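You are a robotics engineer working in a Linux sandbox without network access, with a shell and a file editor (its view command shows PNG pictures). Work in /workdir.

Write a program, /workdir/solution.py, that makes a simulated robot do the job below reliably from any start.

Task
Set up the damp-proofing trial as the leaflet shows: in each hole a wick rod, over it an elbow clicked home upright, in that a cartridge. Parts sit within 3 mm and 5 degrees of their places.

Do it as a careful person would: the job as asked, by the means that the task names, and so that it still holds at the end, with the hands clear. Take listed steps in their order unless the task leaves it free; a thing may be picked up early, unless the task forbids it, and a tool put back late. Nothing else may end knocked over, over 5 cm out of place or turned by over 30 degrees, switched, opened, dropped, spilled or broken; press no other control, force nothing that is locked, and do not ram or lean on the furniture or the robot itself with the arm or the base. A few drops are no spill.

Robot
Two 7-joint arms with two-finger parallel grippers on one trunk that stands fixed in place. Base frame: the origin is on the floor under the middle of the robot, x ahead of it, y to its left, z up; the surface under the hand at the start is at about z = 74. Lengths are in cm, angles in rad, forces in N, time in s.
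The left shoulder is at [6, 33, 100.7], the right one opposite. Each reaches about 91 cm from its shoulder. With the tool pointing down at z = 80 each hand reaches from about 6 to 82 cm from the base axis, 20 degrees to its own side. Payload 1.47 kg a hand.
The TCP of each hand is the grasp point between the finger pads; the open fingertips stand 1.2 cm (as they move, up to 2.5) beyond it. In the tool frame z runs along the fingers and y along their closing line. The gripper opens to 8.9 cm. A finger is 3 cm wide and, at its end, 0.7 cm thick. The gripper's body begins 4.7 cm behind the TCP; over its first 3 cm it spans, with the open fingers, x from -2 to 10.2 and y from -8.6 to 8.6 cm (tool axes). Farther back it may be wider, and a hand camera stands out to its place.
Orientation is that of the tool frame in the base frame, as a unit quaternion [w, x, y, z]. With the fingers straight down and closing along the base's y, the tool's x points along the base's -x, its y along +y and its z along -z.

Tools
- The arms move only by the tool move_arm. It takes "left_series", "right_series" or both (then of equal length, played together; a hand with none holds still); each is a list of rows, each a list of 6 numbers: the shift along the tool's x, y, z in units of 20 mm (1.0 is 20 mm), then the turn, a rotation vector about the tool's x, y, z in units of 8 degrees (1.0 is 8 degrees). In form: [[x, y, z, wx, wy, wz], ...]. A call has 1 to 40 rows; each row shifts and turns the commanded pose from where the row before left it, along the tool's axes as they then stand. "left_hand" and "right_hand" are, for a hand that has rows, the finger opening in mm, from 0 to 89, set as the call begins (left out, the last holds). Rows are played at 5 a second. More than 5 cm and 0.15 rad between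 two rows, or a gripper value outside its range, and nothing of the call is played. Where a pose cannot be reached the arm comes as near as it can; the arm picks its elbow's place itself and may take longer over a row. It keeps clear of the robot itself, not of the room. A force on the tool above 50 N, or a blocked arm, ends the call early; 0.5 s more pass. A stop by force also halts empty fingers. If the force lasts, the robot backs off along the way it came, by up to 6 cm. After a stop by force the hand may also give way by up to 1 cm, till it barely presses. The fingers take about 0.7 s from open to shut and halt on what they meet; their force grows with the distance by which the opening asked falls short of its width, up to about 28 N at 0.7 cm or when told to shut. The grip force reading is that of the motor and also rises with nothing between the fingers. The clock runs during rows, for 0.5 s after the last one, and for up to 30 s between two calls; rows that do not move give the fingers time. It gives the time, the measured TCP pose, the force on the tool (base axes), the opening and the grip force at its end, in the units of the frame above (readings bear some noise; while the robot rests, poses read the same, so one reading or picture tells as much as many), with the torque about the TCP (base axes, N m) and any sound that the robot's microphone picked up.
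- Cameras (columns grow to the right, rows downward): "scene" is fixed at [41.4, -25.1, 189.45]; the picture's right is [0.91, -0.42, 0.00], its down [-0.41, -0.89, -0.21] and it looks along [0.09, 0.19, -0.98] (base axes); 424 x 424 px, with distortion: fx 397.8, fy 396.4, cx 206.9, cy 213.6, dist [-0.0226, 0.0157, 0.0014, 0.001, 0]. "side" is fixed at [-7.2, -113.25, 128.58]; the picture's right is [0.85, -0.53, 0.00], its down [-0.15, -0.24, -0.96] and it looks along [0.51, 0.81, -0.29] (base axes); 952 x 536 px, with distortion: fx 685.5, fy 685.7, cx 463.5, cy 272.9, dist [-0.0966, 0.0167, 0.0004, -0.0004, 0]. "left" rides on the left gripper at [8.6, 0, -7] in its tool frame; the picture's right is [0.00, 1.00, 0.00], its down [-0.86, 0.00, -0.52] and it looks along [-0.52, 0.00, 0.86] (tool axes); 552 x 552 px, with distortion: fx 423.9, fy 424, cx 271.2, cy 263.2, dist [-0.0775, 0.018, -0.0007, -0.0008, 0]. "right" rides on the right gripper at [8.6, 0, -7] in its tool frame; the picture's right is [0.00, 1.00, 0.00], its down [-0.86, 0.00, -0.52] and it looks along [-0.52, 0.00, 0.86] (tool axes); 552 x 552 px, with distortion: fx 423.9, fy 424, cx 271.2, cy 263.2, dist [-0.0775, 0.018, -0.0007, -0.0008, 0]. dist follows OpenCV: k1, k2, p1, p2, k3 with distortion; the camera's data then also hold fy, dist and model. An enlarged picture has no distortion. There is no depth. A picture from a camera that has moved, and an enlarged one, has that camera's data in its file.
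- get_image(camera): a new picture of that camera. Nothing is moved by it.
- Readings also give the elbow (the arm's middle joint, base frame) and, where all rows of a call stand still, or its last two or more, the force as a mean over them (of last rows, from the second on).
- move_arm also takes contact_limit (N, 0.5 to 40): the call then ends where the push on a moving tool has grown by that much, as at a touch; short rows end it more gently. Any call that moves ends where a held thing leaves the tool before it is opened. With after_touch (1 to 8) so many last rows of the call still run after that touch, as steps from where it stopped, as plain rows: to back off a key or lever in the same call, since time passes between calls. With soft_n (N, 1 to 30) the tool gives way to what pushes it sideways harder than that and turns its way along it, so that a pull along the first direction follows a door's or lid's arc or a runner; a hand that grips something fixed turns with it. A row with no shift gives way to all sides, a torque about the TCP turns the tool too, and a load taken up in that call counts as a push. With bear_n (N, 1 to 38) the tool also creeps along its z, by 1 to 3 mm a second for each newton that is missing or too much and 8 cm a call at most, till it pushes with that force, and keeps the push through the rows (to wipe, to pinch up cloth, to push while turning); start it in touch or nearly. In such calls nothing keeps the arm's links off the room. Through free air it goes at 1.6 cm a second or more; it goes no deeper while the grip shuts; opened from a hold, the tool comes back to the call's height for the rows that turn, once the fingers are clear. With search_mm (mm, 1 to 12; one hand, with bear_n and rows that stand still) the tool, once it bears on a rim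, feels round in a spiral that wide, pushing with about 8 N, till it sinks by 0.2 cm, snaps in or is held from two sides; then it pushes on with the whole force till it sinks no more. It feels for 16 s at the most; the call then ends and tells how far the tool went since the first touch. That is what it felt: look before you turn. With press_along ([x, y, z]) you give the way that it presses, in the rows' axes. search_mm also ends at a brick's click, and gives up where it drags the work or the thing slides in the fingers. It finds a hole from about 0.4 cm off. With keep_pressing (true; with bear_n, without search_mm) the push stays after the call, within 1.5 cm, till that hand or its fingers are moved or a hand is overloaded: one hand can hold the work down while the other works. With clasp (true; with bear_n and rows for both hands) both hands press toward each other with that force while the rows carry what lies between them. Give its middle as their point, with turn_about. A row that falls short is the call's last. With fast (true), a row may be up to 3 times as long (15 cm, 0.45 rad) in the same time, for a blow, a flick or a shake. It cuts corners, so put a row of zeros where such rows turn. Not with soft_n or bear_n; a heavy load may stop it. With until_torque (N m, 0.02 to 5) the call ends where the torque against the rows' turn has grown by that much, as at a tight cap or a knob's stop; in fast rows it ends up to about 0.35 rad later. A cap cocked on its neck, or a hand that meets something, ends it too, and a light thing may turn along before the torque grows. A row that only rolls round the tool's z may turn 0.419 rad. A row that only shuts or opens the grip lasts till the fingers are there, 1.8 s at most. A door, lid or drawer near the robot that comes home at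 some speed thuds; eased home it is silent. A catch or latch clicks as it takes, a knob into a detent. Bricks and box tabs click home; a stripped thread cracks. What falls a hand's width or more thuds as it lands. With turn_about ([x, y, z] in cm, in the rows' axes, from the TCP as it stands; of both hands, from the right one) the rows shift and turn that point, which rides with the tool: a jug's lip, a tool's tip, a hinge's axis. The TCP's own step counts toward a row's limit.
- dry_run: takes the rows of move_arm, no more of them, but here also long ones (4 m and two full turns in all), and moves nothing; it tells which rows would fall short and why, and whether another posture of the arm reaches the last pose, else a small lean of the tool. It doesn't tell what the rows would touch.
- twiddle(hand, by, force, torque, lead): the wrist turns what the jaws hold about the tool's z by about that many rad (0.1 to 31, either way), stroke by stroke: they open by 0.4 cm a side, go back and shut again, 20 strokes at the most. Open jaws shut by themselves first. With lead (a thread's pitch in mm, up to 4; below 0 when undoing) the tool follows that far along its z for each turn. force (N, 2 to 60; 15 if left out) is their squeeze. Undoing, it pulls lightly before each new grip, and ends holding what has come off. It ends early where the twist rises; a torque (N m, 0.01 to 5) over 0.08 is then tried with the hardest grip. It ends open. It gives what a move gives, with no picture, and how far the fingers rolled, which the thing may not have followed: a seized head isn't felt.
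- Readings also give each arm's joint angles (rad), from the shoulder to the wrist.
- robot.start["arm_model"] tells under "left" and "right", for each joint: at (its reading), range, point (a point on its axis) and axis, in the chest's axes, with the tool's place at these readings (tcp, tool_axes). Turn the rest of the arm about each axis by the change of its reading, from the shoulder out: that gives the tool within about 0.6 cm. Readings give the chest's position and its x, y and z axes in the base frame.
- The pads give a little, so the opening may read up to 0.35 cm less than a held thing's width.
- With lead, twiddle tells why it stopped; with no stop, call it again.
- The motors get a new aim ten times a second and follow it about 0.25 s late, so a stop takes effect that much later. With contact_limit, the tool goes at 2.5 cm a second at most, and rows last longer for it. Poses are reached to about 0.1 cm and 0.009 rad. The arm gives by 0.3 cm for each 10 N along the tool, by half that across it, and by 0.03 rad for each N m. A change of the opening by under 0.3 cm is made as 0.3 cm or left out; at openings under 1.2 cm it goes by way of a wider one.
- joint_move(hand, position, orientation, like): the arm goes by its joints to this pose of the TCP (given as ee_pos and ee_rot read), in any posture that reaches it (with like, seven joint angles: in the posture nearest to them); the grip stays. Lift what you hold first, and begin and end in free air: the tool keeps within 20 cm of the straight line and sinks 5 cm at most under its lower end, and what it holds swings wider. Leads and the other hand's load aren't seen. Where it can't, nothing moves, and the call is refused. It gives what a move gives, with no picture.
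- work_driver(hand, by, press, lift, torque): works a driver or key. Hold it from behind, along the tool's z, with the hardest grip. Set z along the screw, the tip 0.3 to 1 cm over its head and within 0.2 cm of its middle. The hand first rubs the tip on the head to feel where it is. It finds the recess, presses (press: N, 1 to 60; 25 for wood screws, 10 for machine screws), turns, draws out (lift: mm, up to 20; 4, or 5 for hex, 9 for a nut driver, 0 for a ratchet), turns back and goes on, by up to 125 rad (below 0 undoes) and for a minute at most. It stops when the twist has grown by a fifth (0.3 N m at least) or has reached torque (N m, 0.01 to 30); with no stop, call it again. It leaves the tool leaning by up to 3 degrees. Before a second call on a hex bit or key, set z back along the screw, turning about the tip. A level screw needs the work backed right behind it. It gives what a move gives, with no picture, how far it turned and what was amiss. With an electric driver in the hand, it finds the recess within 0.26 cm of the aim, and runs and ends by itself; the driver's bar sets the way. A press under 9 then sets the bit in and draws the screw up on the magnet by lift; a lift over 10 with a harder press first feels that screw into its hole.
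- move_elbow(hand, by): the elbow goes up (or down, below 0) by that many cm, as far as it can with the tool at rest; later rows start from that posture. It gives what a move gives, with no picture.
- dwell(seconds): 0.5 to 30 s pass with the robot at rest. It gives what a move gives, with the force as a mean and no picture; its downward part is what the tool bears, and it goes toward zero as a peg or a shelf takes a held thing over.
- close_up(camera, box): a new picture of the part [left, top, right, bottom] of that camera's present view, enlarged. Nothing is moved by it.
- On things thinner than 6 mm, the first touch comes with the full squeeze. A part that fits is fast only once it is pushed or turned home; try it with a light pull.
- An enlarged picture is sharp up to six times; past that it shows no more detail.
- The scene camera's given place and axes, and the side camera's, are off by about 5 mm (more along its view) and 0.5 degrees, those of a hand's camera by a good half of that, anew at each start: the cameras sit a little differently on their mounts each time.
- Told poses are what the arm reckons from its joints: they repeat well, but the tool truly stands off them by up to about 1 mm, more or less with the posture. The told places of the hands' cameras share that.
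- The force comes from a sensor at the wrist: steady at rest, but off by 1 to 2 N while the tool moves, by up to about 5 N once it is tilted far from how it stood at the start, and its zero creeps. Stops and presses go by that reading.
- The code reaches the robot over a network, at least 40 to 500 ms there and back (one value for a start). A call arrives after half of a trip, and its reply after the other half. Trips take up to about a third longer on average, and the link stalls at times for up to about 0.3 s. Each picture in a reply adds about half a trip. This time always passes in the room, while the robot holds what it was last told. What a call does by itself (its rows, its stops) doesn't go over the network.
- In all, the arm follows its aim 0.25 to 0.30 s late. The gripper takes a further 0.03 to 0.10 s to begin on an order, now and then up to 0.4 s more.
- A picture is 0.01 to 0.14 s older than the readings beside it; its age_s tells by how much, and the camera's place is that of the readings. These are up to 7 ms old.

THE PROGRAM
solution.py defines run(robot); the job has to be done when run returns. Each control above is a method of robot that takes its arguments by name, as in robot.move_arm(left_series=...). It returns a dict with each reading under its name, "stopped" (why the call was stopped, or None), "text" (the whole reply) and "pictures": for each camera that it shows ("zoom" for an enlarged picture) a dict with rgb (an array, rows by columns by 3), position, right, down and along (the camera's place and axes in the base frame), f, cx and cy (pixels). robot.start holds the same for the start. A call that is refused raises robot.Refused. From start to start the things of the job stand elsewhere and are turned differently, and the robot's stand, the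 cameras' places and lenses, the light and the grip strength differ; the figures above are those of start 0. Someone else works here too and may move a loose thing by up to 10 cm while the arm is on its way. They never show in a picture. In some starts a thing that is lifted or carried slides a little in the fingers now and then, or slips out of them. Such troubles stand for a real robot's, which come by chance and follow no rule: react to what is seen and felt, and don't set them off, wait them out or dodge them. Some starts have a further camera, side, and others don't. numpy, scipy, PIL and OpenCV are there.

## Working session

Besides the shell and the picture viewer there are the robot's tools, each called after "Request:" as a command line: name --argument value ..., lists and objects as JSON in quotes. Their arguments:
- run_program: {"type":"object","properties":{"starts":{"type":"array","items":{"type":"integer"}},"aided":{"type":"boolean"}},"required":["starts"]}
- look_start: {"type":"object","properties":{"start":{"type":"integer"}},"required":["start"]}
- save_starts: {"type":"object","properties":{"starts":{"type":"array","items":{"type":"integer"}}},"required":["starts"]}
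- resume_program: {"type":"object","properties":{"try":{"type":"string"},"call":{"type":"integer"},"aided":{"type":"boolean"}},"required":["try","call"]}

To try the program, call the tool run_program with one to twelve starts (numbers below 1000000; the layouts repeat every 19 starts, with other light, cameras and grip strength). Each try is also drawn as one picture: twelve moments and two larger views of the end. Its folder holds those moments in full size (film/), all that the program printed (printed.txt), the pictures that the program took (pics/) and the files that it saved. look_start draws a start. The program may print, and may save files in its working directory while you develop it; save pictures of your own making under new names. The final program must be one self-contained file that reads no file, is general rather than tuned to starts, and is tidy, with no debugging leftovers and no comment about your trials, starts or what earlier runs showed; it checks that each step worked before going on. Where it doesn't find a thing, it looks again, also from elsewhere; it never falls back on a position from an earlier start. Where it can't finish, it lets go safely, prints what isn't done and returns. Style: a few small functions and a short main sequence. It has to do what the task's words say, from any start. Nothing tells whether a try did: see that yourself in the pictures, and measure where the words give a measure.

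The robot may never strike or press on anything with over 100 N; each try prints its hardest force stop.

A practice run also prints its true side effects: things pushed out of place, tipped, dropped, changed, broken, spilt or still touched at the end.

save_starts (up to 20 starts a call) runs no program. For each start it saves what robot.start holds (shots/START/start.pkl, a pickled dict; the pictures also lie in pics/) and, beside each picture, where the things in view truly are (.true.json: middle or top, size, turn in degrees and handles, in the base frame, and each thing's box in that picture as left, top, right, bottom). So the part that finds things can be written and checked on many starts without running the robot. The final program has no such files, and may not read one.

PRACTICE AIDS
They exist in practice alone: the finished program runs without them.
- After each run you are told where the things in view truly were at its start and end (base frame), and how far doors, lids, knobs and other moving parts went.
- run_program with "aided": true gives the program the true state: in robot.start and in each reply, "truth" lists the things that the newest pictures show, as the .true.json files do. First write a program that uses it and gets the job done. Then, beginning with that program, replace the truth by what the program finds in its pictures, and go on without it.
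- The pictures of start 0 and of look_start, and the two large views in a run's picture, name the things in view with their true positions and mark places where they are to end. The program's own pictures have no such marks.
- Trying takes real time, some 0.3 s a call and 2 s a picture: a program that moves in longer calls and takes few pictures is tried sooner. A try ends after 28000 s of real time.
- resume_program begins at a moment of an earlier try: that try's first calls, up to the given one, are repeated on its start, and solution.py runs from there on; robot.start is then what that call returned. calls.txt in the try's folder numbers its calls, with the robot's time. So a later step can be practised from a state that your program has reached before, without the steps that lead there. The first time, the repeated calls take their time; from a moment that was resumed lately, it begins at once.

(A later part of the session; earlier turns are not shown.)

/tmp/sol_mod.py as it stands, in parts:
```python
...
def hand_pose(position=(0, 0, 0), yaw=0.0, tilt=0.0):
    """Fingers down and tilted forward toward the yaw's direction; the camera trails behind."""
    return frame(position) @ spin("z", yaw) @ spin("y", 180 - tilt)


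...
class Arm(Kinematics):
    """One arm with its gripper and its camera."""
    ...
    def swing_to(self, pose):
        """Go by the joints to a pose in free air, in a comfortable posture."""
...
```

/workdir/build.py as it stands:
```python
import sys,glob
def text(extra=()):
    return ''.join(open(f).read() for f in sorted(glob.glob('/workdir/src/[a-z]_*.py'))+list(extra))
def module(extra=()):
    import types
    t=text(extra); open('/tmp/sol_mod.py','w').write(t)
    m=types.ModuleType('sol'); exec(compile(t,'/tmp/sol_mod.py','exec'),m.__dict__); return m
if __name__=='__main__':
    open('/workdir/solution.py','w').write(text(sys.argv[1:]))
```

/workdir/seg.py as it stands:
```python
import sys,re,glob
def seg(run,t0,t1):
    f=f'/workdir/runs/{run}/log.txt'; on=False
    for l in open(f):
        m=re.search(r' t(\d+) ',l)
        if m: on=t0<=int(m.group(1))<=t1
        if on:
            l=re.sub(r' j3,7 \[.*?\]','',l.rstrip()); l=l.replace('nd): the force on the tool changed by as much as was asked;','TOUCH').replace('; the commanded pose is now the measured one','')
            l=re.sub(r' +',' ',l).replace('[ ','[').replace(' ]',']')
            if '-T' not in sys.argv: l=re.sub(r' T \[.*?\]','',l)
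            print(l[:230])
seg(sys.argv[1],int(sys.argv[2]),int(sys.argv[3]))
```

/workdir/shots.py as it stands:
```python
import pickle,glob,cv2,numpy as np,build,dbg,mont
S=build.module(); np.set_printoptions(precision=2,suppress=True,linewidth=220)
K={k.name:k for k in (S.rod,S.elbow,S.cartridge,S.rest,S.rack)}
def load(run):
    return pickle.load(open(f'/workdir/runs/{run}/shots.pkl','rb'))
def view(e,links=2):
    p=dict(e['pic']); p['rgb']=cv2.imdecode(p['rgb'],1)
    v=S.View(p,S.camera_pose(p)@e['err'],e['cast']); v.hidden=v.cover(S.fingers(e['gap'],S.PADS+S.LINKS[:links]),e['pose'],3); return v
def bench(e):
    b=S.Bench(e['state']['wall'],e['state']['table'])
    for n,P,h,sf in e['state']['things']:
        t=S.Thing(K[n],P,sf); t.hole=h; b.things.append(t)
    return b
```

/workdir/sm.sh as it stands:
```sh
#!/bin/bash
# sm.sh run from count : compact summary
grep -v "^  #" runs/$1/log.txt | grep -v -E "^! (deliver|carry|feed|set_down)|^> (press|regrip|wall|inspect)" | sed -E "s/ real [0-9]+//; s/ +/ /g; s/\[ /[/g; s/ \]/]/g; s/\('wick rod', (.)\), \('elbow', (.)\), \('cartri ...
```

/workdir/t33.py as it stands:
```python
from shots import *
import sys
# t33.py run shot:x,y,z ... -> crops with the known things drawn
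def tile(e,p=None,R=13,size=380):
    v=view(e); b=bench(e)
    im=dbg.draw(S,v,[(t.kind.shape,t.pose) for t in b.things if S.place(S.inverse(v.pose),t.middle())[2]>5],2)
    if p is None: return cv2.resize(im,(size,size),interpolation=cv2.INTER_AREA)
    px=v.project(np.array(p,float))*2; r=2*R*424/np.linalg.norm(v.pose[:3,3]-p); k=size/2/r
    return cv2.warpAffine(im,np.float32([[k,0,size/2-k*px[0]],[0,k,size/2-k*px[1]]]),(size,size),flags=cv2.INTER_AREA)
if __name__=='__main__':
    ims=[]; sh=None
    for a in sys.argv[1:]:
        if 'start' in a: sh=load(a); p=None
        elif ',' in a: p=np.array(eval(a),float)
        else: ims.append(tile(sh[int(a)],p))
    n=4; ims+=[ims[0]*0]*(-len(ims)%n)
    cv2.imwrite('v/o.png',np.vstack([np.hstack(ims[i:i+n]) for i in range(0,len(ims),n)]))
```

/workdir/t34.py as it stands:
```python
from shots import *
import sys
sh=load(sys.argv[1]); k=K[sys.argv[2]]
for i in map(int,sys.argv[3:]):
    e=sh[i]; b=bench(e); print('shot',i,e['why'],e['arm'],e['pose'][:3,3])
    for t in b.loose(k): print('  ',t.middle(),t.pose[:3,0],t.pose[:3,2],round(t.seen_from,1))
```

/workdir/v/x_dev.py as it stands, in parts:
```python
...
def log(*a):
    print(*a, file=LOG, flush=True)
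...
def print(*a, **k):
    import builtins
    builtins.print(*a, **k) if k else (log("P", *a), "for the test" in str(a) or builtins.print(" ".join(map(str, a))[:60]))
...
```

```bash
cd /workdir && python3 seg.py 021_start7 1168 1185 | cut -c1-330 | head -22; python3 seg.py 021_start6 822 835 | cut -c1-330 | head -16
```

```text
 #587 t1168 l 3 [48.84 -7.02 82.59] [-0.1 3.1 0.1] F [-0.5 0.4 0.6] g 4.32
== t1168 real 1070 left elbow at [35.7 43.56 75.29] -> [34.64 27.07 75.17] grip 16 [-162.7 -42. 0.] [89.9 45. 0.] open 4.7 4.7
 #589 t1172 l 12 [48.8 -6.88 96.89] [-0. 3.6 -0.2] F [0. 0.3 0.6] g 4.32
 #590 t1176 l J [29.29 39.22 97.12] [-162.7 -42. -0.1] F [0.4 0.4 0.5] g 4.32
 #591 t1177 l 3 [29.34 39.17 97.19] [-162.7 -42. -0.1] F [0.1 0.3 0.5] g 4.72
 #592 shot 95 check_pick
> pick est-true [-0.06 0.09 -0.11] axis [-0.3 0.95 -0.] true [35.8, 43.5, 75.4] yaw 17.0 tilt 90 ft [73.8, 76.9]
 #593 dry left hand would fall short: row 8, 9, 10, 11, 12 (row 8: the arm would meet the robot's body; short by 0.7 cm and 0.0 rad; no clear posture reaches the last pose from here; it does with the tool turned by [-0.192, 0.14, 
 #594 dry left hand would fall short: row 8, 9, 10, 11, 12 (row 8: the arm would meet the robot's body; short by 0.7 cm and 0.0 rad; no clear posture reaches the last pose from here; it does with the tool turned by [-0.192, 0.14, 
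 #595 dry left hand would fall short: row 8, 9, 10, 11, 12 (row 8: the arm would meet the robot's body; short by 0.7 cm and 0.0 rad; no clear posture reaches the last pose from here; it does with the tool turned by [-0.192, 0.14, 
 #596 dry left hand would fall short: row 8, 9, 10, 11, 12 (row 8: the arm would meet the robot's body; short by 0.7 cm and 0.0 rad; no clear posture reaches the last pose from here; it does with the tool turned by [-0.192, 0.14, 
 #597 dry left hand would fall short: row 10, 11, 12, 13, 14 (row 10: the arm would meet the robot's body; short by 0.5 cm and 0.0 rad; no clear posture reaches the last pose from here; it does with the tool turned by [-0.192, 0.1
! take: no clear way
P Setback: no clear way
> stock [('wick rod', 5), ('elbow', 5), ('cartridge', 5)]
== t1177 real 1079 left elbow at [35.7 43.56 75.29] -> [34.64 27.07 75.17] grip 16 [-162.7 -42. 0.] [89.9 45. 0.] open 4.7 4.7
 #598 t1182 l J [29.34 39.17 97.19] [-162.7 -42. -0.1] F [0.3 0.3 0.6] g 4.72
 #599 t1183 l 3 [29.34 39.17 97.19] [-162.7 -42. -0.1] F [0.2 0.6 0.3] g 4.72
 #600 shot 96 check_pick
> pick est-true [-0.06 0.09 -0.11] axis [-0.3 0.95 -0.] true [35.8, 43.5, 75.4] yaw 17.0 tilt 90 ft [73.8, 76.9]
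 #601 dry left hand would fall short: row 8, 9, 10, 11, 12 (row 8: the arm would meet the robot's body; short by 0.8 cm and 0.0 rad; no clear posture reaches the last pose from here; it does with the tool turned by [-0.192, 0.14, 
 #602 dry left hand would fall short: row 8, 9, 10, 11, 12 (row 8: the arm would meet the robot's body; short by 0.8 cm and 0.0 rad; no clear posture reaches the last pose from here; it does with the tool turned by [-0.192, 0.14, 
 #457 t822 l J [23.98 50. 112.03] [89.9 -0. 0.2] F [0. 0. 0.6] g 8.88
== t822 real 797 right elbow at [29.02 29.88 75.28] -> [36.62 -5.03 75.17] grip 14 [170.4 -42. -0.] [-90.2 45. -0.] open 4.7 4.7
 #458 joint_move REFUSED it found no way there; nothing moved
! take: it found no way there; nothing moved
P Setback: it found no way there; nothing moved
> stock [('wick rod', 5), ('elbow', 5), ('cartridge', 5)]
== t822 real 798 left elbow at [43.71 37.46 75.29] -> [36.62 -5.03 75.17] grip 14 [-173.9 -42. -0.] [-90.2 45. -0.] open 4.7 4.7
 #459 t826 l J [36.08 38.93 96.32] [-173.9 -41.9 -0.1] F [0.1 0. 1.2] g 8.88
 #460 t828 l 3 [36.07 38.96 96.33] [-173.9 -41.9 -0.1] F [-0.2 0.3 0.9] g 4.68
 #461 shot 71 check_pick
> pick est-true [0.06 -0.05 -0.11] axis [0.11 -0.99 -0.] true [43.7, 37.5, 75.4] yaw -174.0 tilt 90 ft [73.8, 76.9]
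 #462 dry left hand would fall short: row 7, 8, 9, 10, 11 (row 7: joint 4 at its end (1 is at the shoulder); short by 1.6 cm and 0.0 rad; another posture of the arm reaches the last pose)
 #463 dry left hand would fall short: row 7, 8, 9, 10, 11 (row 7: joint 4 at its end (1 is at the shoulder); short by 1.6 cm and 0.0 rad; another posture of the arm reaches the last pose)
 #464 dry left hand would fall short: row 7, 8, 9, 10, 11 (row 7: joint 4 at its end (1 is at the shoulder); short by 1.6 cm and 0.0 rad; another posture of the arm reaches the last pose)
 #465 dry left hand would fall short: row 7, 8, 9, 10, 11 (row 7: joint 4 at its end (1 is at the shoulder); short by 1.6 cm and 0.0 rad; another posture of the arm reaches the last pose)
 #466 dry left hand would fall short: row 10, 11, 12, 13 (row 10: joint 4 at its end (1 is at the shoulder); short by 1.8 cm and 0.017 rad; another posture of the arm reaches the last pose)
```

```bash
cd /workdir && W=190 ./sm.sh 021_start3 1 400 | grep -B4 -A8 -m1 "has left the fingers"; echo;  W=190 ./sm.sh 021_start17 1 400 | grep -B5 -A8 -m1 "has fallen out"; echo; W=190 ./sm.sh 021_start13 1 400 | tail -n +14 | head -34 | grep -v "> gs"
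```

```text
50:== t849 left wick rod at [50.58 5.09 75.36] -> [48.78 24.95 74.6] grip 19 [-2.6 -12.9 -1.4] [0.3 -0. -0.] open 3.2 3.2
51:> gs [-0.01 0.01 -0.23] turn [-0.02 0.32 -0.01] est-true [0.08 0.01 -0.13] axis [1. 0.01 -0.01] true [48.7, 25.0, 77.5] yaw 90.0 tilt 90
52:== t877 left wick rod at [48.78 24.95 74.6] -> 0 grip 16 [0.3 -0. -0.] [0.3 -0. -0.] open 3.2 3.2
53:> gs [-0.06 0.02 0.01] turn [-0.02 0.31 -0.02] est-true [0.01 0. -0.09] axis [1. 0. -0.] true [53.1, -7.1, 81.1] yaw 90.0 tilt 90
54:P Setback: the wick rod has left the fingers
55:> locate wick rod 3 shot 107 patch [54.48 -7.4 77.] None
56:> locate wick rod 3 shot 111 patch [57.63 -6.66 77.] propped True est-true [-1.74 -0.01 -0.39] axis [0.53 -0. -0.85] true [59.7, -7.0, 80.7] yaw 86.0 tilt 94
57:> stock [555]
58:== t976 right cartridge at [55.33 -20.92 84.05] -> [67.1 -34.95 74.] grip 0 [104.1 0.4 0.] [90.3 -0. 0.] open 6.2 6.2
59:! check_pick: the cartridge is not where it was
60:! take: the cartridge is not where it was
61:P Setback: the cartridge is not where it was
62:> locate wick rod 3 shot 116 patch [49.55 -24.4 77.] None

34:> gs [-0.01 0. -0.01] turn [-0. 0. 0.] est-true [-0.35 -0.06 1.82] axis [1. -0. 0.] true [53.5, 7.9, 79.1] yaw -136.0 tilt 57
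35:> gs [0.02 -0. 0.01] turn [0. -0. -0.] est-true [-0.29 0. 1.85] axis [1. 0. 0.] true [53.4, 7.8, 79.4] yaw -136.0 tilt 56
36:> gs [0.01 -0. 0.01] turn [0. -0. -0.] est-true [-0.26 -0.02 1.95] axis [1. -0. 0.] true [53.3, 7.9, 78.7] yaw -136.0 tilt 54
37:> gs [0.01 0. 0.01] turn [-0. -0. 0.] est-true [-0.16 -0.01 2.06] axis [1. 0. 0.] true [53.3, 8.2, 78.9] yaw -137.0 tilt 52
38:> gs [0. -0. 0.] turn [0. -0. -0.] est-true [-0.04 -0.02 2.23] axis [1. -0. 0.] true [53.1, 7.6, 78.7] yaw -138.0 tilt 50
39:! regrip: the wick rod has fallen out
40:! finish: the wick rod has fallen out
41:P Setback: the wick rod has fallen out
42:> locate wick rod 3 shot 53 patch [60.67 8.09 77.] propped True est-true [-0.79 -0.11 2.53] axis [0.42 -0. -0.91] true [60.4, 8.0, 79.7] yaw -150.0 tilt 0
43:> stock [555]
44:== t569 left elbow at [41. 34.37 76.55] -> [72.33 41.85 75.17] grip 0 [12.1 4. 0.] [0.2 4. 0.] open 4.35 4.35
45:! check_pick: the elbow is not where it was
46:! take: the elbow is not where it was
47:P Setback: the elbow is not where it was

14:== t240 left wick rod at [29.63 0.63 76.] -> 3 grip 0 [0.1 4. 0.] [0.3 4. -0.] open 3.2 3.2
15:> DROP at [29.57 3.38 82.6]
16:P Setback: dropped for the test
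17:> locate wick rod 3 shot 27 known propped True est-true [0.18 0.01 -0.48] axis [1. 0.01 0.] true [30.6, 3.5, 76.0] yaw -90.0 tilt 90
18:> stock [555]
19:== t282 left wick rod at [29.55 -3.79 76.] -> 3 grip 0 [0.1 4. 0.] [0.3 4. -0.] open 3.2 3.2
21:== t324 left wick rod at [29.83 -8.34 76.] -> 2 grip 0 [0.3 4. -0.] [0.3 4. -0.] open 3.2 3.2
23:== t365 left wick rod at [31.11 3.66 75.52] -> 1 grip 16 [-0.1 0.2 -0.1] [0.3 -0. -0.] open 3.2 3.2
25:== t405 left elbow at [38.74 27.79 76.55] -> [51.37 63. 75.17] grip 9 [-84.4 -0. -0.] [-119.7 0. -0.] open 4.7 4.7
27:> stock [555]
28:> locate cartridge 3 shot 57 patch [73.85 -21.06 77.] None
29:> locate cartridge 3 shot 62 known propped False est-true [-0.07 0.04 0.] axis [-0.76 -0.64 0.] true [63.8, -29.8, 76.1] yaw -51.0 tilt 90
30:> locate cartridge 3 shot 65 patch [88.48 -21.87 77.] None
31:> locate cartridge 3 shot 70 patch [22.73 -53.8 77.] None
32:> locate cartridge 1 shot 73 patch [16.8 47.44 77.] None
33:> locate cartridge 3 shot 77 patch [21.84 78.98 77.] None
34:> locate cartridge 1 shot 81 patch [12.59 31.23 77.] None
35:> locate cartridge 3 shot 85 patch [16.61 48.99 77.] None
36:> locate cartridge 3 shot 89 patch [96.98 -21.87 77.] None
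37:> stock [554]
38:P SKIP wick rod 0 no wick rod can be taken
39:> skip at shot 90
40:== t784 left elbow at [29.69 36.06 76.55] -> 4 grip 0 [-23.4 4. -0.] [0.3 4. -0.] open 4.35 4.35
41:> DROP at [37.51 32.85 82.63]
42:P Setback: dropped for the test
43:> locate elbow 3 shot 96 known propped True est-true [0.06 0.06 -0.54] axis [0.89 0.45 0.] true [38.4, 32.1, 76.5] yaw -63.0 tilt 90
44:> locate cartridge 3 shot 99 patch [13.63 57.46 77.] None
45:> locate cartridge 3 shot 104 patch [16.65 48.87 77.] None
46:Traceback (most recent call last):
47: File "solution.py", line 1489, in fill
```

```bash
cd /workdir && python3 seg.py 021_start3 890 925 | cut -c1-200 | grep -v "^ #.*shot" | head -24; echo; W=190 ./sm.sh 021_start17 29 5; grep -n -A14 "t4[0-9][0-9] .*wick rod.*-> 2" runs/021_start17/log.txt | tail -16 | cut -c1-170; python3 - <<'E'
from shots import *
for r in ('021_start17','021_start13'):
    sh=load(r); print(r,[(i,e['why'][:7]) for i,e in enumerate(sh) if e['why']!='look_at'][:60])
E
```

```text
 #478 t892 l 7 [47.27 24.96 76.6] [0.1 0.1 -0.1] F [-0.6 -0.5 -0.2] g 3.17
 #479 t894 l 3 [47.26 24.96 76.6] [0.1 0.1 -0.1] F [-0.5 -0.5 -0.1] g 1.16
 #480 t896 l 5 [47.3 24.97 79.09] [0.1 0.1 -0.1] F [-0.1 -0.6 -0.3] g 1.16
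 #482 t902 l 26 [51.66 -7.12 83.04] [0.1 0.1 -0.1] F [-0.3 -0.3 0.] g 1.16
> grip shift [-0.06 0.02 0.01] turn [-0.02 0.31 -0.02] est-true [0.01 0. -0.09] axis [1. 0. -0.] true [53.1, -7.1, 81.1] yaw 90.0 tilt 90 ft [80.2, 81.9]
 #484 t903 l 1 [51.54 -7.18 83.04] [0.1 0.1 -0.1] F [-0.2 -0.6 -0.2] g 1.16
 #485 t908 l 18 [57.03 -6.9 83.03] [0.1 0.1 -0.9] F [1.6 -4.1 -1.8] g 1.19 TOUCH
 #486 t909 l 3 [57.01 -6.91 83.03] [0.2 0.1 -0.6] F [-3.7 -7.5 -1.9] g 1.19
 #487 t910 l 2 [57.08 -6.92 82.98] [0.5 0.5 -0.6] F [-4.4 -8.5 -2.3] g 1.19
 #488 t911 l 2 [57.14 -6.88 82.98] [0.1 0.3 -0.7] F [-5.2 -10.3 -3.] g 1.19
 #489 t912 l 2 [57.28 -6.9 82.99] [0.2 0.3 -0.7] F [-4.4 -10.6 -3.3] g 1.19
 #490 t913 l 2 [57.31 -6.88 82.99] [0.1 0.3 -0.7] F [-5.6 -10.8 -3.2] g 1.19
 #491 t914 l 2 [57.4 -6.88 82.95] [0.3 0.6 -0.9] F [-5.8 -10.9 -2.9] g 1.19
 #492 t915 l 2 [57.52 -6.89 82.94] [0.3 0.6 -1.] F [-5.4 -11.2 -2.4] g 1.19
 #493 t916 l 2 [57.66 -6.89 82.95] [0.6 0.5 -1.4] F [-5.3 -11. -1.9] g 1.19
 #494 t917 l 2 [57.8 -6.89 82.95] [0.7 0.5 -1.4] F [-6. -11.1 -2.1] g 1.19
 #495 t918 l 2 [57.98 -6.88 82.96] [0.7 0.5 -1.4] F [-5.9 -11.2 -2.1] g 1.19
 #496 t919 l 2 [58.07 -6.89 82.96] [0.8 0.8 -1.6] F [-5.6 -11.2 -2.] g 1.19
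 #497 t920 l 2 [58.24 -6.89 82.96] [0.9 0.8 -1.7] F [-6.1 -11.5 -2.1] g 1.25
 #498 t921 l 2 [58.27 -6.89 82.97] [1. 1.1 -2.] F [-5.9 -13. -2.3] g 1.25
 #499 t923 l 3 [56.22 -2.53 83.52] [4.3 1.5 -3.6] F [-0.1 -0.4 0.] g 0.0 stopped in row 3 (left hand): the held thing left the tool
> press left 0.07 False
! feed: the wick rod has left the fingers
! deliver: the wick rod has left the fingers

29:P Setback: stopped in row 10 (right hand): the held thing left the tool; the commanded pose is now the measured one
30:> locate wick rod 3 shot 41 known propped True est-true [0.1 0.09 -0.24] axis [0.97 0.01 -0.23] true [47.1, 7.6, 75.9] yaw -111.0 tilt 77
31:> stock [555]
32:== t437 right wick rod at [47.2 7.69 75.66] -> 2 grip 11 [0.7 -1.5 -0.5] [0.2 12. 0.] open 3.2 3.2
33:> gs [0. 0. 0.] turn [-0. -0. 0.] est-true [-0.45 0.04 1.71] axis [1. 0. -0.01] true [53.6, 7.9, 79.2] yaw -135.0 tilt 58
34:> gs [-0.01 0. -0.01] turn [-0. 0. 0.] est-true [-0.35 -0.06 1.82] axis [1. -0. 0.] true [53.5, 7.9, 79.1] yaw -136.0 tilt 57
278:== t437 real 419 right wick rod at [47.2   7.69 75.66] -> 2 grip 11 [ 0.7 -1.5 -0.5] [ 0.2 12.   0. ] open 3.2 3.2
279-  #247 t444 r J [43.46  7.8  95.69] [ 0.6 -1.5 -0.5] F [ 0.1  0.4 -0.6] T [-0.06  0.01  0.  ] g 8.87 j3,7 [-0.22 -2.39] 
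280-  #248 t445 r 3 [43.46  7.78 95.68] [ 0.6 -1.5 -0.5] F [ 0.1  0.3 -0.5] T [-0.05  0.02  0.  ] g 3.16 j3,7 [-0.22 -2.39] 
281-  #249 shot 41 check_pick
282-> pick est-true [ 0.14 -0.14 -0.24] axis [ 0.97  0.01 -0.23] true [47.1, 7.6, 75.9] yaw -111.0 tilt 77 ft [73.7, 78.0]
283-  #251 t449 r 10 [43.53  7.43 85.33] [ 0.6 -1.6 -0.5] F [ 0.1  0.3 -0.9] T [-0.06  0.03  0.  ] g 3.16 j3,7 [-0.23 -2.43] 
284-  #252 shot 42 check_pick
285-> pick est-true [ 0.16 -0.1  -0.24] axis [ 0.97  0.01 -0.23] true [47.1, 7.6, 75.9] yaw -111.0 tilt 77 ft [73.7, 78.0]
286-  #253 t450 r 1 [43.47  7.47 84.33] [ 0.6 -1.6 -0.5] F [ 0.1  0.5 -0.5] T [-0.07  0.01  0.  ] g 3.16 j3,7 [-0.23 -2.43] 
287-  #254 t453 r 6 [43.38  7.45 78.38] [ 0.6 -1.6 -0.5] F [ 0.   0.5 -0.4] T [-0.07  0.    0.  ] g 3.16 j3,7 [-0.23 -2.46] 
288-  #255 t455 r 3 [43.35  7.47 78.36] [ 0.6 -1.6 -0.5] F [-0.1  0.3 -0.4] T [-0.09 -0.01 -0.01] g 1.16 j3,7 [-0.23 -2.46] 
289-  #256 t456 r 5 [43.36  7.49 80.83] [ 0.6 -1.6 -0.5] F [ 0.   0.4 -0.9] T [-0.06  0.01  0.  ] g 1.16 j3,7 [-0.23 -2.44] 
290-  #258 t458 r 6 [48.71  7.93 82.61] [ 0.1 11.7 -0.1] F [ 0.1  0.6 -0.9] T [-0.1  -0.01 -0.02] g 1.16 j3,7 [-0.3  -2.32] 
291-  #259 shot 43 gauge_grip
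292-> grip shift [0. 0. 0.] turn [-0. -0.  0.]  est-true [-0.45  0.04  1.71] axis [ 1.    0.   -0.01] true [53.6, 7.9, 79.2] yaw -135.0 tilt 58 ft [75.6, 82.9]
021_start17 [(0, 'check_p'), (1, 'check_p'), (6, 'check_p'), (7, 'check_p'), (8, 'gauge_g'), (9, 'gauge_g'), (10, 'gauge_g'), (11, 'gauge_w'), (12, 'gauge_w'), (13, 'gauge_w'), (14, 'gauge_w'), (15, 'gauge_w'), (16, 'gauge_w'), (17, 'check_p'), (18, 'check_p'), (23, 'check_p'), (24, 'check_p'), (25, 'gauge_g'), (26, 'check_p'), (27, 'check_p'), (32, 'check_p'), (33, 'check_p'), (34, 'gauge_g'), (35, 'check_p'), (36, 'check_p'), (41, 'check_p'), (42, 'check_p'), (43, 'gauge_g'), (44, 'gauge_g'), (45, 'gauge_g'), (46, 'gauge_g'), (47, 'gauge_g'), (48, 'gauge_g'), (53, 'check_p'), (54, 'check_p'), (58, 'check_p'), (59, 'check_p'), (98, 'check_p'), (99, 'check_p'), (100, 'gauge_g'), (101, 'gauge_g'), (102, 'check_p'), (107, 'check_p'), (112, 'check_p'), (117, 'check_p'), (122, 'check_p'), (127, 'check_p'), (128, 'check_p'), (129, 'gauge_g'), (130, 'check_p'), (131, 'check_p'), (136, 'check_p'), (137, 'check_p'), (138, 'gauge_g'), (139, 'check_p'), (140, 'check_p'), (141, 'gauge_g'), (142, 'check_p'), (143, 'check_p'), (144, 'gauge_g')]
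021_start13 [(0, 'check_p'), (1, 'check_p'), (2, 'gauge_g'), (3, 'check_p'), (4, 'check_p'), (5, 'gauge_g'), (6, 'gauge_w'), (7, 'gauge_w'), (8, 'gauge_w'), (9, 'gauge_w'), (10, 'gauge_w'), (11, 'gauge_w'), (12, 'check_p'), (13, 'check_p'), (18, 'check_p'), (19, 'check_p'), (20, 'gauge_g'), (21, 'check_p'), (22, 'check_p'), (27, 'check_p'), (28, 'check_p'), (29, 'gauge_g'), (30, 'check_p'), (31, 'check_p'), (32, 'gauge_g'), (33, 'check_p'), (34, 'check_p'), (35, 'gauge_g'), (36, 'check_p'), (37, 'check_p'), (38, 'gauge_g'), (90, 'check_p'), (91, 'check_p')]
```

```bash
cd /workdir && python3 t33.py 021_start17 43 48 021_start13 34 35 36 38 39 40; W=190 ./sm.sh 021_start13 1 13 | grep -v "> gs"; python3 t34.py 021_start13 "wick rod" 30 33 35 36 38 89;  python3 t34.py 021_start13 "cartridge" 0 6 33 50 89 | cut -c1-90
```

```text
1:survey wall [45.92 12.97 74.] 0.29922938246095976 [555, ('wick rest', 1), ('rack', 1)]
2:> stock [555]
3:== t45 right cartridge at [43.68 -4.52 81.24] -> [50.17 -35.01 74.] grip 0 [180. 0. 0.] [135.3 0. 0.] open 6.2 6.2
5:== t96 left cartridge at [39.63 9.05 81.24] -> [63.7 55.06 74.] grip 0 [90. 0. 0.] [150.3 0. 0.] open 6.2 6.2
7:== t159 left wick rod at [29.58 9.38 76.] -> 4 grip 0 [-0. 4. 0.] [0.3 4. -0.] open 3.2 3.2
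8:> DROP at [28.54 19.89 82.59]
9:P Setback: dropped for the test
10:> locate wick rod 3 shot 18 known propped True est-true [0.11 0.07 -0.34] axis [1. -0.01 0.01] true [29.4, 19.9, 74.6] yaw -90.0 tilt 90
11:> stock [555]
12:== t199 left wick rod at [29.62 5.09 76.] -> 4 grip 0 [0.1 4. 0.] [0.3 4. -0.] open 3.2 3.2
14:== t240 left wick rod at [29.63 0.63 76.] -> 3 grip 0 [0.1 4. 0.] [0.3 4. -0.] open 3.2 3.2
shot 30 check_pick left [28.28 -8.3  96.91]
   [29.83 -8.34 76.  ] [ 1.    0.01 -0.  ] [0. 0. 1.] 22.2
   [29.61 20.16 74.26] [ 1.   -0.01  0.01] [-0.01 -0.01  1.  ] 33.2
   [31.11  3.66 75.52] [ 1. -0.  0.] [-0.  0.  1.] 20.7
shot 33 check_pick left [29.67  3.69 96.88]
   [29.61 20.16 74.26] [ 1.   -0.01  0.01] [-0.01 -0.01  1.  ] 33.2
   [31.11  3.66 75.52] [ 1. -0.  0.] [-0.  0.  1.] 20.7
shot 35 gauge_grip left [36.56  2.83 83.03]
   [29.52 20.17 74.27] [ 1.   -0.01  0.01] [-0.01 -0.01  1.  ] 34.7
shot 36 check_pick left [36.88 26.47 96.79]
   [29.52 20.17 74.27] [ 1.   -0.01  0.01] [-0.01 -0.01  1.  ] 34.7
shot 38 gauge_grip left [51.35 62.98 81.67]
   [29.38 19.76 74.27] [ 1.   -0.    0.01] [-0.01 -0.01  1.  ] 34.5
shot 89 look_at left [ 77.93  56.41 102.66]
   [29.43 19.77 74.27] [ 1.   -0.    0.01] [-0.01 -0.01  1.  ] 44.8
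shot 0 check_pick right [43.71 -4.5  95.6 ]
   [39.65  9.05 81.24] [ 1. -0. -0.] [0. 0. 1.] 41.1
   [43.68 -4.52 81.24] [ 1. -0. -0.] [0. 0. 1.] 43.0
   [ 37.86 -32.98  81.24] [1. 0. 0.] [-0.  0.  1.] 46.6
   [ 62.64 -31.16  81.24] [ 1.  0. -0.] [0. 0. 1.] 37.2
   [ 62.4  -17.62  81.24] [ 1.  0. -0.] [0. 0. 1.] 37.3
shot 6 gauge_wall right [37.89 27.87 86.97]
   [ 37.86 -32.98  81.24] [1. 0. 0.] [-0.  0.  1.] 46.6
   [ 62.64 -31.16  81.24] [ 1.  0. -0.] [0. 0. 1.] 37.2
   [ 62.4  -17.62  81.24] [ 1.  0. -0.] [0. 0. 1.] 37.3
   [ 50.17 -35.01  81.23] [-0.71  0.7   0.  ] [0. 0. 1.] inf
   [63.7  55.06 81.23] [-0.87  0.5   0.  ] [0. 0. 1.] inf
shot 33 check_pick left [29.67  3.69 96.88]
   [ 37.86 -32.98  81.24] [1. 0. 0.] [-0.  0.  1.] 46.6
   [ 62.64 -31.16  81.24] [ 1.  0. -0.] [0. 0. 1.] 37.2
   [ 62.4  -17.62  81.24] [ 1.  0. -0.] [0. 0. 1.] 37.3
   [ 50.17 -35.01  81.23] [-0.71  0.7   0.  ] [0. 0. 1.] inf
   [63.7  55.06 81.23] [-0.87  0.5   0.  ] [0. 0. 1.] inf
shot 50 look_at left [ 38.66  39.59 104.11]
   [ 37.66 -33.05  81.23] [1. 0. 0.] [-0.  0.  1.] 32.2
   [ 62.42 -31.09  81.24] [ 1.  0. -0.] [0. 0. 1.] 33.7
   [ 62.2  -17.6   81.23] [ 1.  0. -0.] [0. 0. 1.] 31.9
   [ 50.1  -35.15  81.24] [-0.71  0.7   0.  ] [ 0. -0.  1.] 38.3
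   [63.9  55.29 81.24] [-0.87  0.5   0.  ] [-0. -0.  1.] 32.8
shot 89 look_at left [ 77.93  56.41 102.66]
   [ 37.67 -33.06  81.23] [1. 0. 0.] [-0.  0.  1.] 32.2
   [ 63.69 -29.58  76.1 ] [-0. -0. -1.] [-0.77 -0.64  0.  ] 41.0
   [ 50.07 -35.14  81.24] [-0.71  0.7   0.  ] [ 0. -0.  1.] 38.2
   [63.92 55.28 81.24] [-0.87  0.5   0.  ] [-0. -0.  1.] 32.8
```

View /workdir/v/o.png

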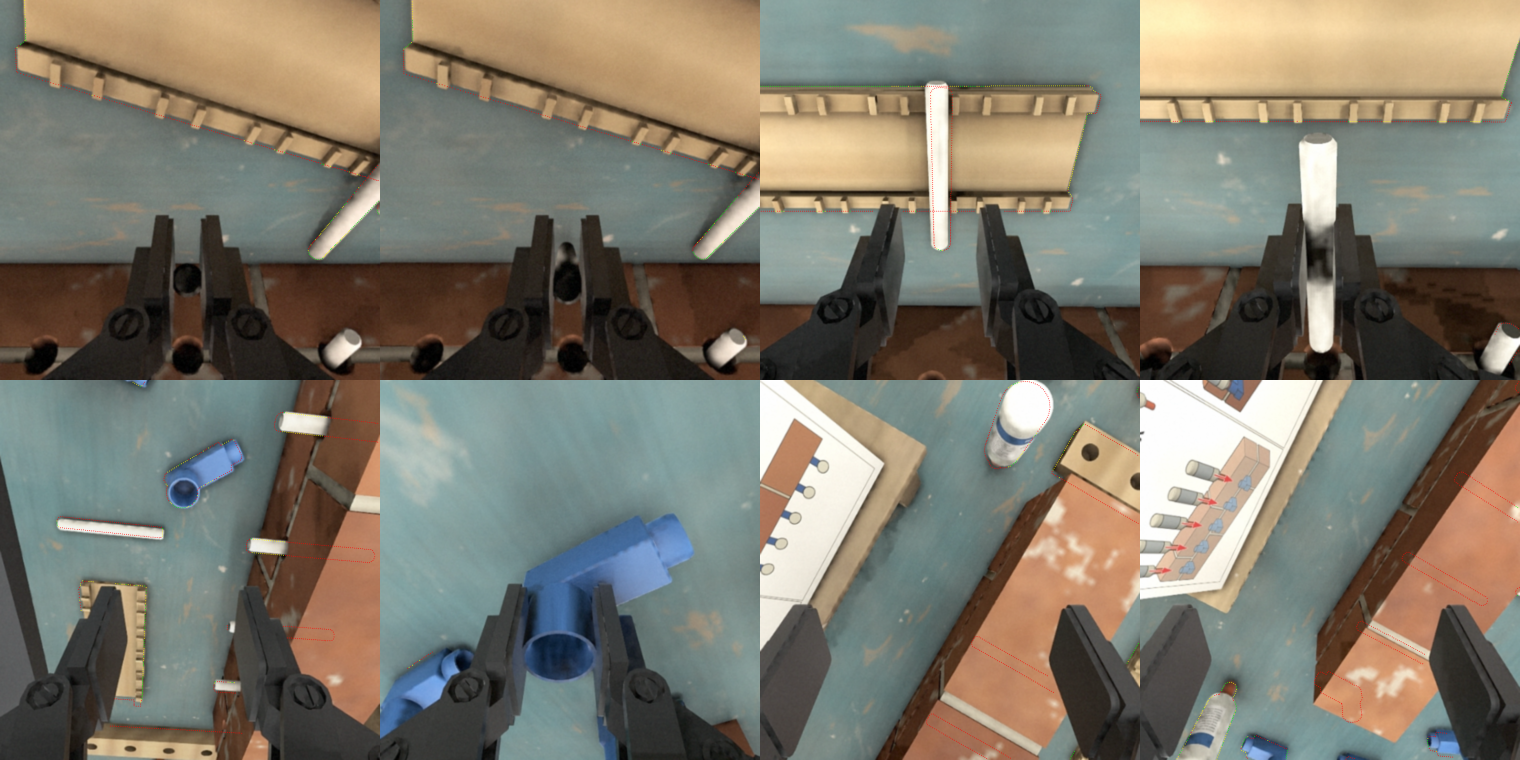

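```bash
cd /workdir && grep -E "^  #(47[4-9]|48[0-9]|49[0-9]) t" runs/021_start3/log.txt | sed -E 's/ +/ /g; s/.*(#[0-9]+ t[0-9]+).*(T \[[^]]*\]).*(j3,7 \[[^]]*\]).*/\1 \2 \3/' | tr '\n' ';' | cut -c1-1500; echo; echo; awk '/shot 49 /,/shot 54 /' runs/021_start13/log.txt | sed -E 's/ +/ /g; s/ T \[[^]]*\]//' | grep -v " [lr] 3 " | cut -c1-150; ls runs/021_start3 runs/021_start3/film
```

```text
#475 t888 T [ 0.1 -0.01 -0.01] j3,7 [-1.76 -2.66];#477 t889 T [ 0.11 -0.02 -0.01] j3,7 [-1.83 -2.63];#478 t892 T [ 0.09 -0.05 0. ] j3,7 [-2.15 -2.46];#479 t894 T [ 0.09 -0.04 0. ] j3,7 [-2.15 -2.46];#480 t896 T [ 0.08 0.02 -0.01] j3,7 [-2.04 -2.53];#482 t902 T [ 0.04 0. -0.01] j3,7 [-1.96 -1.89];#484 t903 T [ 0.09 0.01 -0.01] j3,7 [-1.96 -1.89];#485 t908 T [ 0. 0.03 -0.24] j3,7 [-1.55 -1.92];#486 t909 T [-0.08 0.15 -0.4 ] j3,7 [-1.55 -1.92];#487 t910 T [-0.1 0.16 -0.5 ] j3,7 [-1.55 -1.92];#488 t911 T [-0.16 0.24 -0.55] j3,7 [-1.55 -1.92];#489 t912 T [-0.13 0.24 -0.55] j3,7 [-1.55 -1.93];#490 t913 T [-0.12 0.24 -0.55] j3,7 [-1.55 -1.93];#491 t914 T [-0.14 0.23 -0.54] j3,7 [-1.56 -1.92];#492 t915 T [-0.12 0.2 -0.54] j3,7 [-1.56 -1.93];#493 t916 T [-0.15 0.17 -0.63] j3,7 [-1.55 -1.93];#494 t917 T [-0.11 0.18 -0.6 ] j3,7 [-1.56 -1.93];#495 t918 T [-0.13 0.15 -0.58] j3,7 [-1.56 -1.93];#496 t919 T [-0.13 0.22 -0.68] j3,7 [-1.56 -1.93];#497 t920 T [-0.17 0.19 -0.69] j3,7 [-1.56 -1.93];#498 t921 T [-0.14 0.23 -0.8 ] j3,7 [-1.56 -1.93];#499 t923 T [0.07 0.01 0. ] j3,7 [-1.51 -1.81];


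 #303 shot 49 look_at
 #304 t512 l J [ 38.67 39.63 104.12] [ 60.1 -15.1 -0. ] F [ 0.7 0.2 -0.8] g 8.86 j3,7 [-0.27 -2.36] 
 #306 shot 50 look_at
 #307 t517 l J [ 23.96 50.02 112.04] [89.9 0. -0.2] F [ 0.9 0.6 -0.1] g 8.86 j3,7 [-0.25 -2.08] 
 #308 t520 r J [ 77.89 -31.8 102.63] [179.9 -29.8 -0.1] F [ 1.6 -0.2 -0.8] g 8.89 j3,7 [-0.24 -0.07] 
 #310 shot 51 look_at
 #311 t525 r J [ 23.92 -50. 112.02] [-90. 0.1 0.1] F [ 1.1 0.6 -0.3] g 8.89 j3,7 [-0.25 -2.08] 
 #312 t529 l J [ 78.01 56.47 102.69] [-150.1 -29.8 0.2] F [ 0. 0.3 -0.1] g 8.86 j3,7 [-0.25 0.21] 
 #314 shot 52 look_at
> stock [('wick rod', 5), ('elbow', 5), ('cartridge', 5)]
 #315 t534 l J [ 60.35 -0.15 102.67] [120.1 -29.9 -0.1] F [ 1. 0.6 -1.2] g 8.86 j3,7 [-0.2 -0.85] 
 #317 shot 53 look_at
 #318 t542 l J [ 23.98 50.01 112.03] [90. -0.3 -0.3] F [ 0.8 0.1 -0.3] g 8.86 j3,7 [-0.26 -2.08] 
 #319 t546 r J [ 71.03 -19.45 102.63] [149.7 -29.9 -0.3] F [-0.3 -1.9 1.6] g 8.93 j3,7 [-0.23 1.01] 
 #321 shot 54 look_at
runs/021_start3:
calls.txt
film
film.png
log.txt
pics
printed.txt
shots.pkl
solution.py

runs/021_start3/film:
00_0s.png
01_97s.png
02_200s.png
03_403s.png
04_774s.png
05_1065s.png
06_1319s.png
07_1809s.png
08_2473s.png
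09_3043s.png
10_3551s.png
11_4053s.png
```

```bash
cd /workdir && python3 - <<'E'
from shots import *
sh=load('021_start13')
for i in (39,41,43,44,45,51,53,54,55,56):
    print(i,sh[i]['n'],sh[i]['arm'],[(t['centre'],t['tilt']) for t in sh[i]['truth'] if 'cartridge' in t['name'] and 'fluid' in t['name'] and t['centre'][0]>55 and t['centre'][1]<0])
E
grep -E "^  #(45[5-9]|46[0-9]|47[0-5]) " runs/021_start3/log.txt | sed -E 's/ +/ /g; s/ T \[[^]]*\]//; s/ F \[[^]]*\]//' | cut -c1-200 | grep -v shot; grep -E "^ *(319|318|315)\b" runs/021_start13/calls.txt | cut -c1-400; head -3 runs/021_start13/calls.txt | cut -c1-200
```

```text
39 271 left [([62.6, -31.1, 81.2], 0), ([62.3, -17.6, 81.2], 0)]
41 278 right [([62.6, -31.1, 81.2], 0), ([62.3, -17.6, 81.2], 0)]
43 285 left [([62.6, -31.1, 81.2], 0), ([62.3, -17.6, 81.2], 0)]
44 288 left [([62.6, -31.1, 81.2], 0), ([62.3, -17.6, 81.2], 0)]
45 291 left [([62.6, -31.1, 81.2], 0), ([62.3, -17.6, 81.2], 0)]
51 310 right [([62.6, -31.1, 81.2], 0), ([62.3, -17.6, 81.2], 0)]
53 317 left [([69.8, -40.5, 76.1], 90), ([63.8, -29.8, 76.1], 90)]
54 321 right [([69.8, -40.5, 76.1], 90), ([63.8, -29.8, 76.1], 90)]
55 324 right [([69.8, -40.5, 76.1], 90), ([63.8, -29.8, 76.1], 90)]
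56 327 right [([69.8, -40.5, 76.1], 90), ([63.8, -29.8, 76.1], 90)]
 #455 t859 l 12 [52.95 5.15 84.14] [ -2.5 -12.8 -1.3] g 3.23 j3,7 [ 0.06 -2.74] 
 #457 t860 l 1 [52.77 5.18 83.13] [ -2.5 -12.8 -1.3] g 3.23 j3,7 [ 0.06 -2.74] 
 #458 t863 l 6 [51.37 5.11 77.25] [ -2.5 -12.8 -1.3] g 3.2 j3,7 [ 0.04 -2.75] 
 #459 t865 l 3 [51.36 5.11 77.26] [ -2.5 -12.8 -1.3] g 1.16 j3,7 [ 0.04 -2.75] 
 #460 t866 l 5 [51.35 5.13 79.78] [ -2.5 -12.8 -1.3] g 1.16 j3,7 [ 0.05 -2.75] 
 #462 t870 l 13 [49.29 25. 79.16] [ 0.3 -0.1 0.1] g 1.16 j3,7 [-0.06 -2.97] 
 #464 t873 l 7 [49.28 25.01 76.66] [ 0.3 -0.1 0.1] g 1.16 j3,7 [-0.1 -2.99] 
 #465 t874 l 1 [49.34 25. 76.56] [0.3 0.1 0.1] g 1.16 j3,7 [-0.1 -2.99] 
 #466 t874 l 1 [49.33 24.99 76.56] [0.3 0. 0.1] g 1.16 j3,7 [-0.1 -2.99] 
 #467 t875 l 1 [49.26 24.96 76.56] [ 0.3 -0.1 0.2] g 1.16 j3,7 [-0.1 -2.99] 
 #468 t877 l 3 [49.26 24.96 76.56] [ 0.2 -0.1 0.1] g 3.17 j3,7 [-0.1 -2.99] 
 #470 t881 l 16 [49.25 24.93 99.64] [ 0.2 -0.1 0.1] g 3.17 j3,7 [-0.09 -2.94] 
 #471 t883 l J [47.41 24.96 99.65] [0.1 0. 0. ] g 3.17 j3,7 [-1.08 -2.61] 
 #472 t884 l 3 [47.4 24.94 99.69] [ 0.1 0.1 -0.1] g 3.17 j3,7 [-1.08 -2.61] 
 #475 t888 l 13 [47.24 24.9 83.63] [ 0.1 -0. -0.1] g 3.17 j3,7 [-1.76 -2.66] 
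315 533.8 s joint_move
318 542.0 s joint_move
319 546.3 s joint_move
1 2.8 s joint_move
2 9.2 s joint_move
3 9.2 s get_image
```

```bash
cd /workdir && cat > t35.py <<'E'
import glob,re,numpy as np,collections
J=[];last={}
for f in sorted(glob.glob('runs/01[89]_*/log.txt')+glob.glob('runs/02[01]_*/log.txt')):
    prev=None; hdr=''; worst=0
    for l in open(f):
        if l.startswith('=='):
            if abs(worst)>1.0: print(f[5:-8],hdr,'worst',worst,'J:',js)
            hdr=re.sub(r' +',' ',l)[3:95].strip(); worst=0; js=[]
        m=re.search(r't\d+ ([lr]) (\w+) .*j3,7 \[ *(\S+) +(\S+?) *\]',l)
        if m and hdr:
            j3=float(m.group(3))
            if m.group(2)=='J': js.append(j3); J.append(j3)
            elif abs(j3)>abs(worst): worst=j3
print(collections.Counter(np.round(J,1).tolist()).most_common())
E
python3 t35.py | sed -E 's/ real [0-9]+//' | cut -c1-170 | tail -32
```

```text
019_start9 t532 left elbow at [41.46 40.74 76.56] -> 3 grip 0 [17.8 4. -0. ] [-0.1 4. -0. ] op worst -2.18 J: [-0.79]
019_start9 t577 left elbow at [43.54 47.98 76.55] -> 2 grip 0 [-30.2 4. 0. ] [-0.1 4. -0. ] op worst -1.94 J: [-0.27]
020_start1 t260 left wick rod at [33.15 20.51 76. ] -> 4 grip 1 [16. 4. 0.] [0.2 4. 0. ] open worst -1.84 J: [-0.25]
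020_start1 t304 left wick rod at [34.48 16.25 76. ] -> 3 grip 1 [16. 4. -0.] [0.2 4. 0. ] open worst -1.09 J: [-0.24, -0.19]
020_start11 t648 left elbow at [40.26 33.48 76.56] -> 1 grip 0 [-2.8 4. 0. ] [-0.1 4. -0. ] ope worst -1.7 J: [-0.79, -0.57, -0.26]
020_start11 t782 left elbow at [34.29 39.23 76.56] -> 0 grip 0 [12.1 4. 0. ] [-0.1 4. -0. ] ope worst -1.51 J: [-0.79, -0.25]
020_start17 t290 left wick rod at [43.66 12.92 76. ] -> 3 grip 1 [-19.1 4. -0. ] [ 0.3 4. -0. ] worst -2.16 J: [-1.08]
020_start17 t331 left wick rod at [41.11 4.13 76. ] -> 2 grip 1 [-18.9 4. 0. ] [ 0.3 4. -0. ] o worst -1.94 J: [-0.24]
020_start3 t559 left elbow at [64.66 54.51 76.55] -> 2 grip 0 [12.8 4. 0. ] [0.4 4. 0. ] open worst -1.05 J: [-1.05]
020_start9 t172 left wick rod at [43.59 33.14 76. ] -> 4 grip 1 [-11.1 4. -0. ] [-0.3 4. -0. ] worst 1.89 J: [0.59]
020_start9 t233 left wick rod at [40.14 15.6 76. ] -> 3 grip 1 [-11.2 4. 0. ] [-0.3 4. -0. ] o worst 1.59 J: [-0.47, -0.24]
020_start9 t590 left elbow at [41.49 40.67 76.56] -> 3 grip 0 [17.7 4. -0. ] [-0.3 4. -0. ] op worst -2.17 J: [-0.79]
020_start9 t635 left elbow at [43.57 47.94 76.55] -> 2 grip 0 [-30.2 4. 0. ] [-0.3 4. -0. ] op worst -1.94 J: [-0.24, -0.18]
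021_start0 t444 left elbow at [55.16 22.88 76.55] -> [39.1 59.37 75.17] grip 12 [-11.6 0. -0. worst -2.04 J: [-1.58, -0.25, -0.21, -0.25, -0.8, -0.25, -0.25, -0.25, -0.25
021_start1 t755 left wick rod at [34.51 16.25 76. ] -> 4 grip 0 [16. 4. -0.] [0.2 4. 0. ] open worst -1.85 J: [-0.24]
021_start1 t796 left wick rod at [35.72 11.94 75.99] -> 3 grip 0 [15.9 4. 0. ] [0.2 4. 0. ] op worst -1.09 J: [-0.23, -0.24, -0.19, -0.23, -0.24, -0.21, -0.24, -0.19, -0.
021_start1 t1678 left elbow at [34.4 57.87 76.55] -> 4 grip 0 [26.8 4. -0. ] [0.2 4. 0. ] ope worst 1.02 J: [0.58, -0.24, -0.24, -0.23, -0.27, -0.25, -0.25, -0.17, -0.21,
021_start1 t1864 left elbow at [36.92 36.93 76.55] -> 4 grip 0 [0.2 4. 0. ] [0.2 4. 0. ] open worst 1.81 J: [-0.79]
021_start1 t1916 left elbow at [61.54 46.89 76.54] -> [48.58 52.97 75.17] grip 14 [-90.4 45. worst 1.12 J: [-0.23]
021_start17 t342 left wick rod at [44.06 13. 76. ] -> 3 grip 0 [-19.2 4. 0. ] [0.2 4. 0. ] open worst -2.22 J: [-1.08, -0.25]
021_start3 t877 left wick rod at [48.78 24.95 74.6 ] -> 0 grip 16 [ 0.3 -0. -0. ] [ 0.3 -0. -0 worst -2.15 J: [-1.08, -0.29, -0.33, -0.2, -0.54, -0.19, -0.24, -0.19, -0.2
021_start3 t2104 left elbow at [50.77 58.7 76.55] -> 3 grip 0 [30.5 4. 0. ] [ 0.3 4. -0. ] op worst -1.02 J: [-1.02, -0.25, -0.28, -0.21, -0.15, -0.27, -0.22, -0.26]
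021_start3 t2316 left elbow at [64.69 54.51 76.56] -> 2 grip 0 [12.8 4. -0. ] [ 0.3 4. -0. ] worst -1.06 J: [-1.06]
021_start3 t2419 left elbow at [44.78 24.93 76.55] -> 1 grip 0 [ 0.3 4. -0. ] [ 0.3 4. -0. ] worst -1.07 J: [-0.78]
021_start6 t247 left wick rod at [30.48 6.74 76. ] -> 4 grip 0 [-31.9 4. 0. ] [-0.2 4. 0. ] op worst -1.04 J: [-0.47, -0.25]
021_start6 t471 left elbow at [29.82 30.32 76.55] -> [28.86 57. 75.17] grip 5 [129.5 -0. -0. ] worst -1.36 J: [-0.24]
021_start7 t779 left elbow at [46.65 36.45 76.55] -> 4 grip 0 [7.1 4. 0. ] [-0.1 4. 0. ] open worst -1.91 J: [-1.09, -0.25, -0.26, -0.24, -0.24]
021_start7 t885 left elbow at [32.31 35.41 76.55] -> 3 grip 0 [-22.9 4. -0. ] [-0.1 4. 0. ] op worst -1.06 J: [0.04]
021_start7 t983 left elbow at [45.01 38.52 75.28] -> [34.64 27.07 75.17] grip 13 [-54.4 42. 0. worst 1.9 J: [-0.26]
021_start7 t1023 left elbow at [36.92 27.07 76.55] -> 2 grip 0 [-0.1 4. 0. ] [-0.1 4. 0. ] ope worst 1.09 J: [-0.49]
021_start8 t844 left elbow at [50.03 33.02 76.54] -> 1 grip 0 [ 1.2 4. -0. ] [0.1 4. 0. ] open worst -2.18 J: [-1.09, -0.25]
[(-0.2, 1668), (-0.3, 464), (-0.1, 120), (-0.0, 45), (-0.8, 34), (-0.4, 24), (-0.5, 17), (-1.1, 15), (0.6, 13), (0.3, 8), (0.1, 8), (0.2, 3), (-0.6, 3), (-0.7, 2), (-0.9,
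```

```bash
cd /workdir && cat > v/x_probe.py <<'E'


def run(robot):
    def show(tag):
        r = robot.get_image(camera="scene")
        print(tag, round(r["time"], 1) if "time" in r else "", [(t["centre"], t["tilt"]) for t in r["truth"] if t["name"] == "fluid cartridge" and t["centre"][0] > 55 and t["centre"][1] < 0])
    left, right = Arm(robot, "left"), Arm(robot, "right")
    show("begin")
    right.swing_to(right.rest_pose); show("right home")
    left.swing_to(hand_pose((78, 56.5, 102.7), -150, -30)); show("left far")
    left.swing_to(hand_pose((60.35, -0.15, 102.7), 120, -30)); show("left middle")
E
python3 build.py v/x_probe.py
```

```text
(no output)
```

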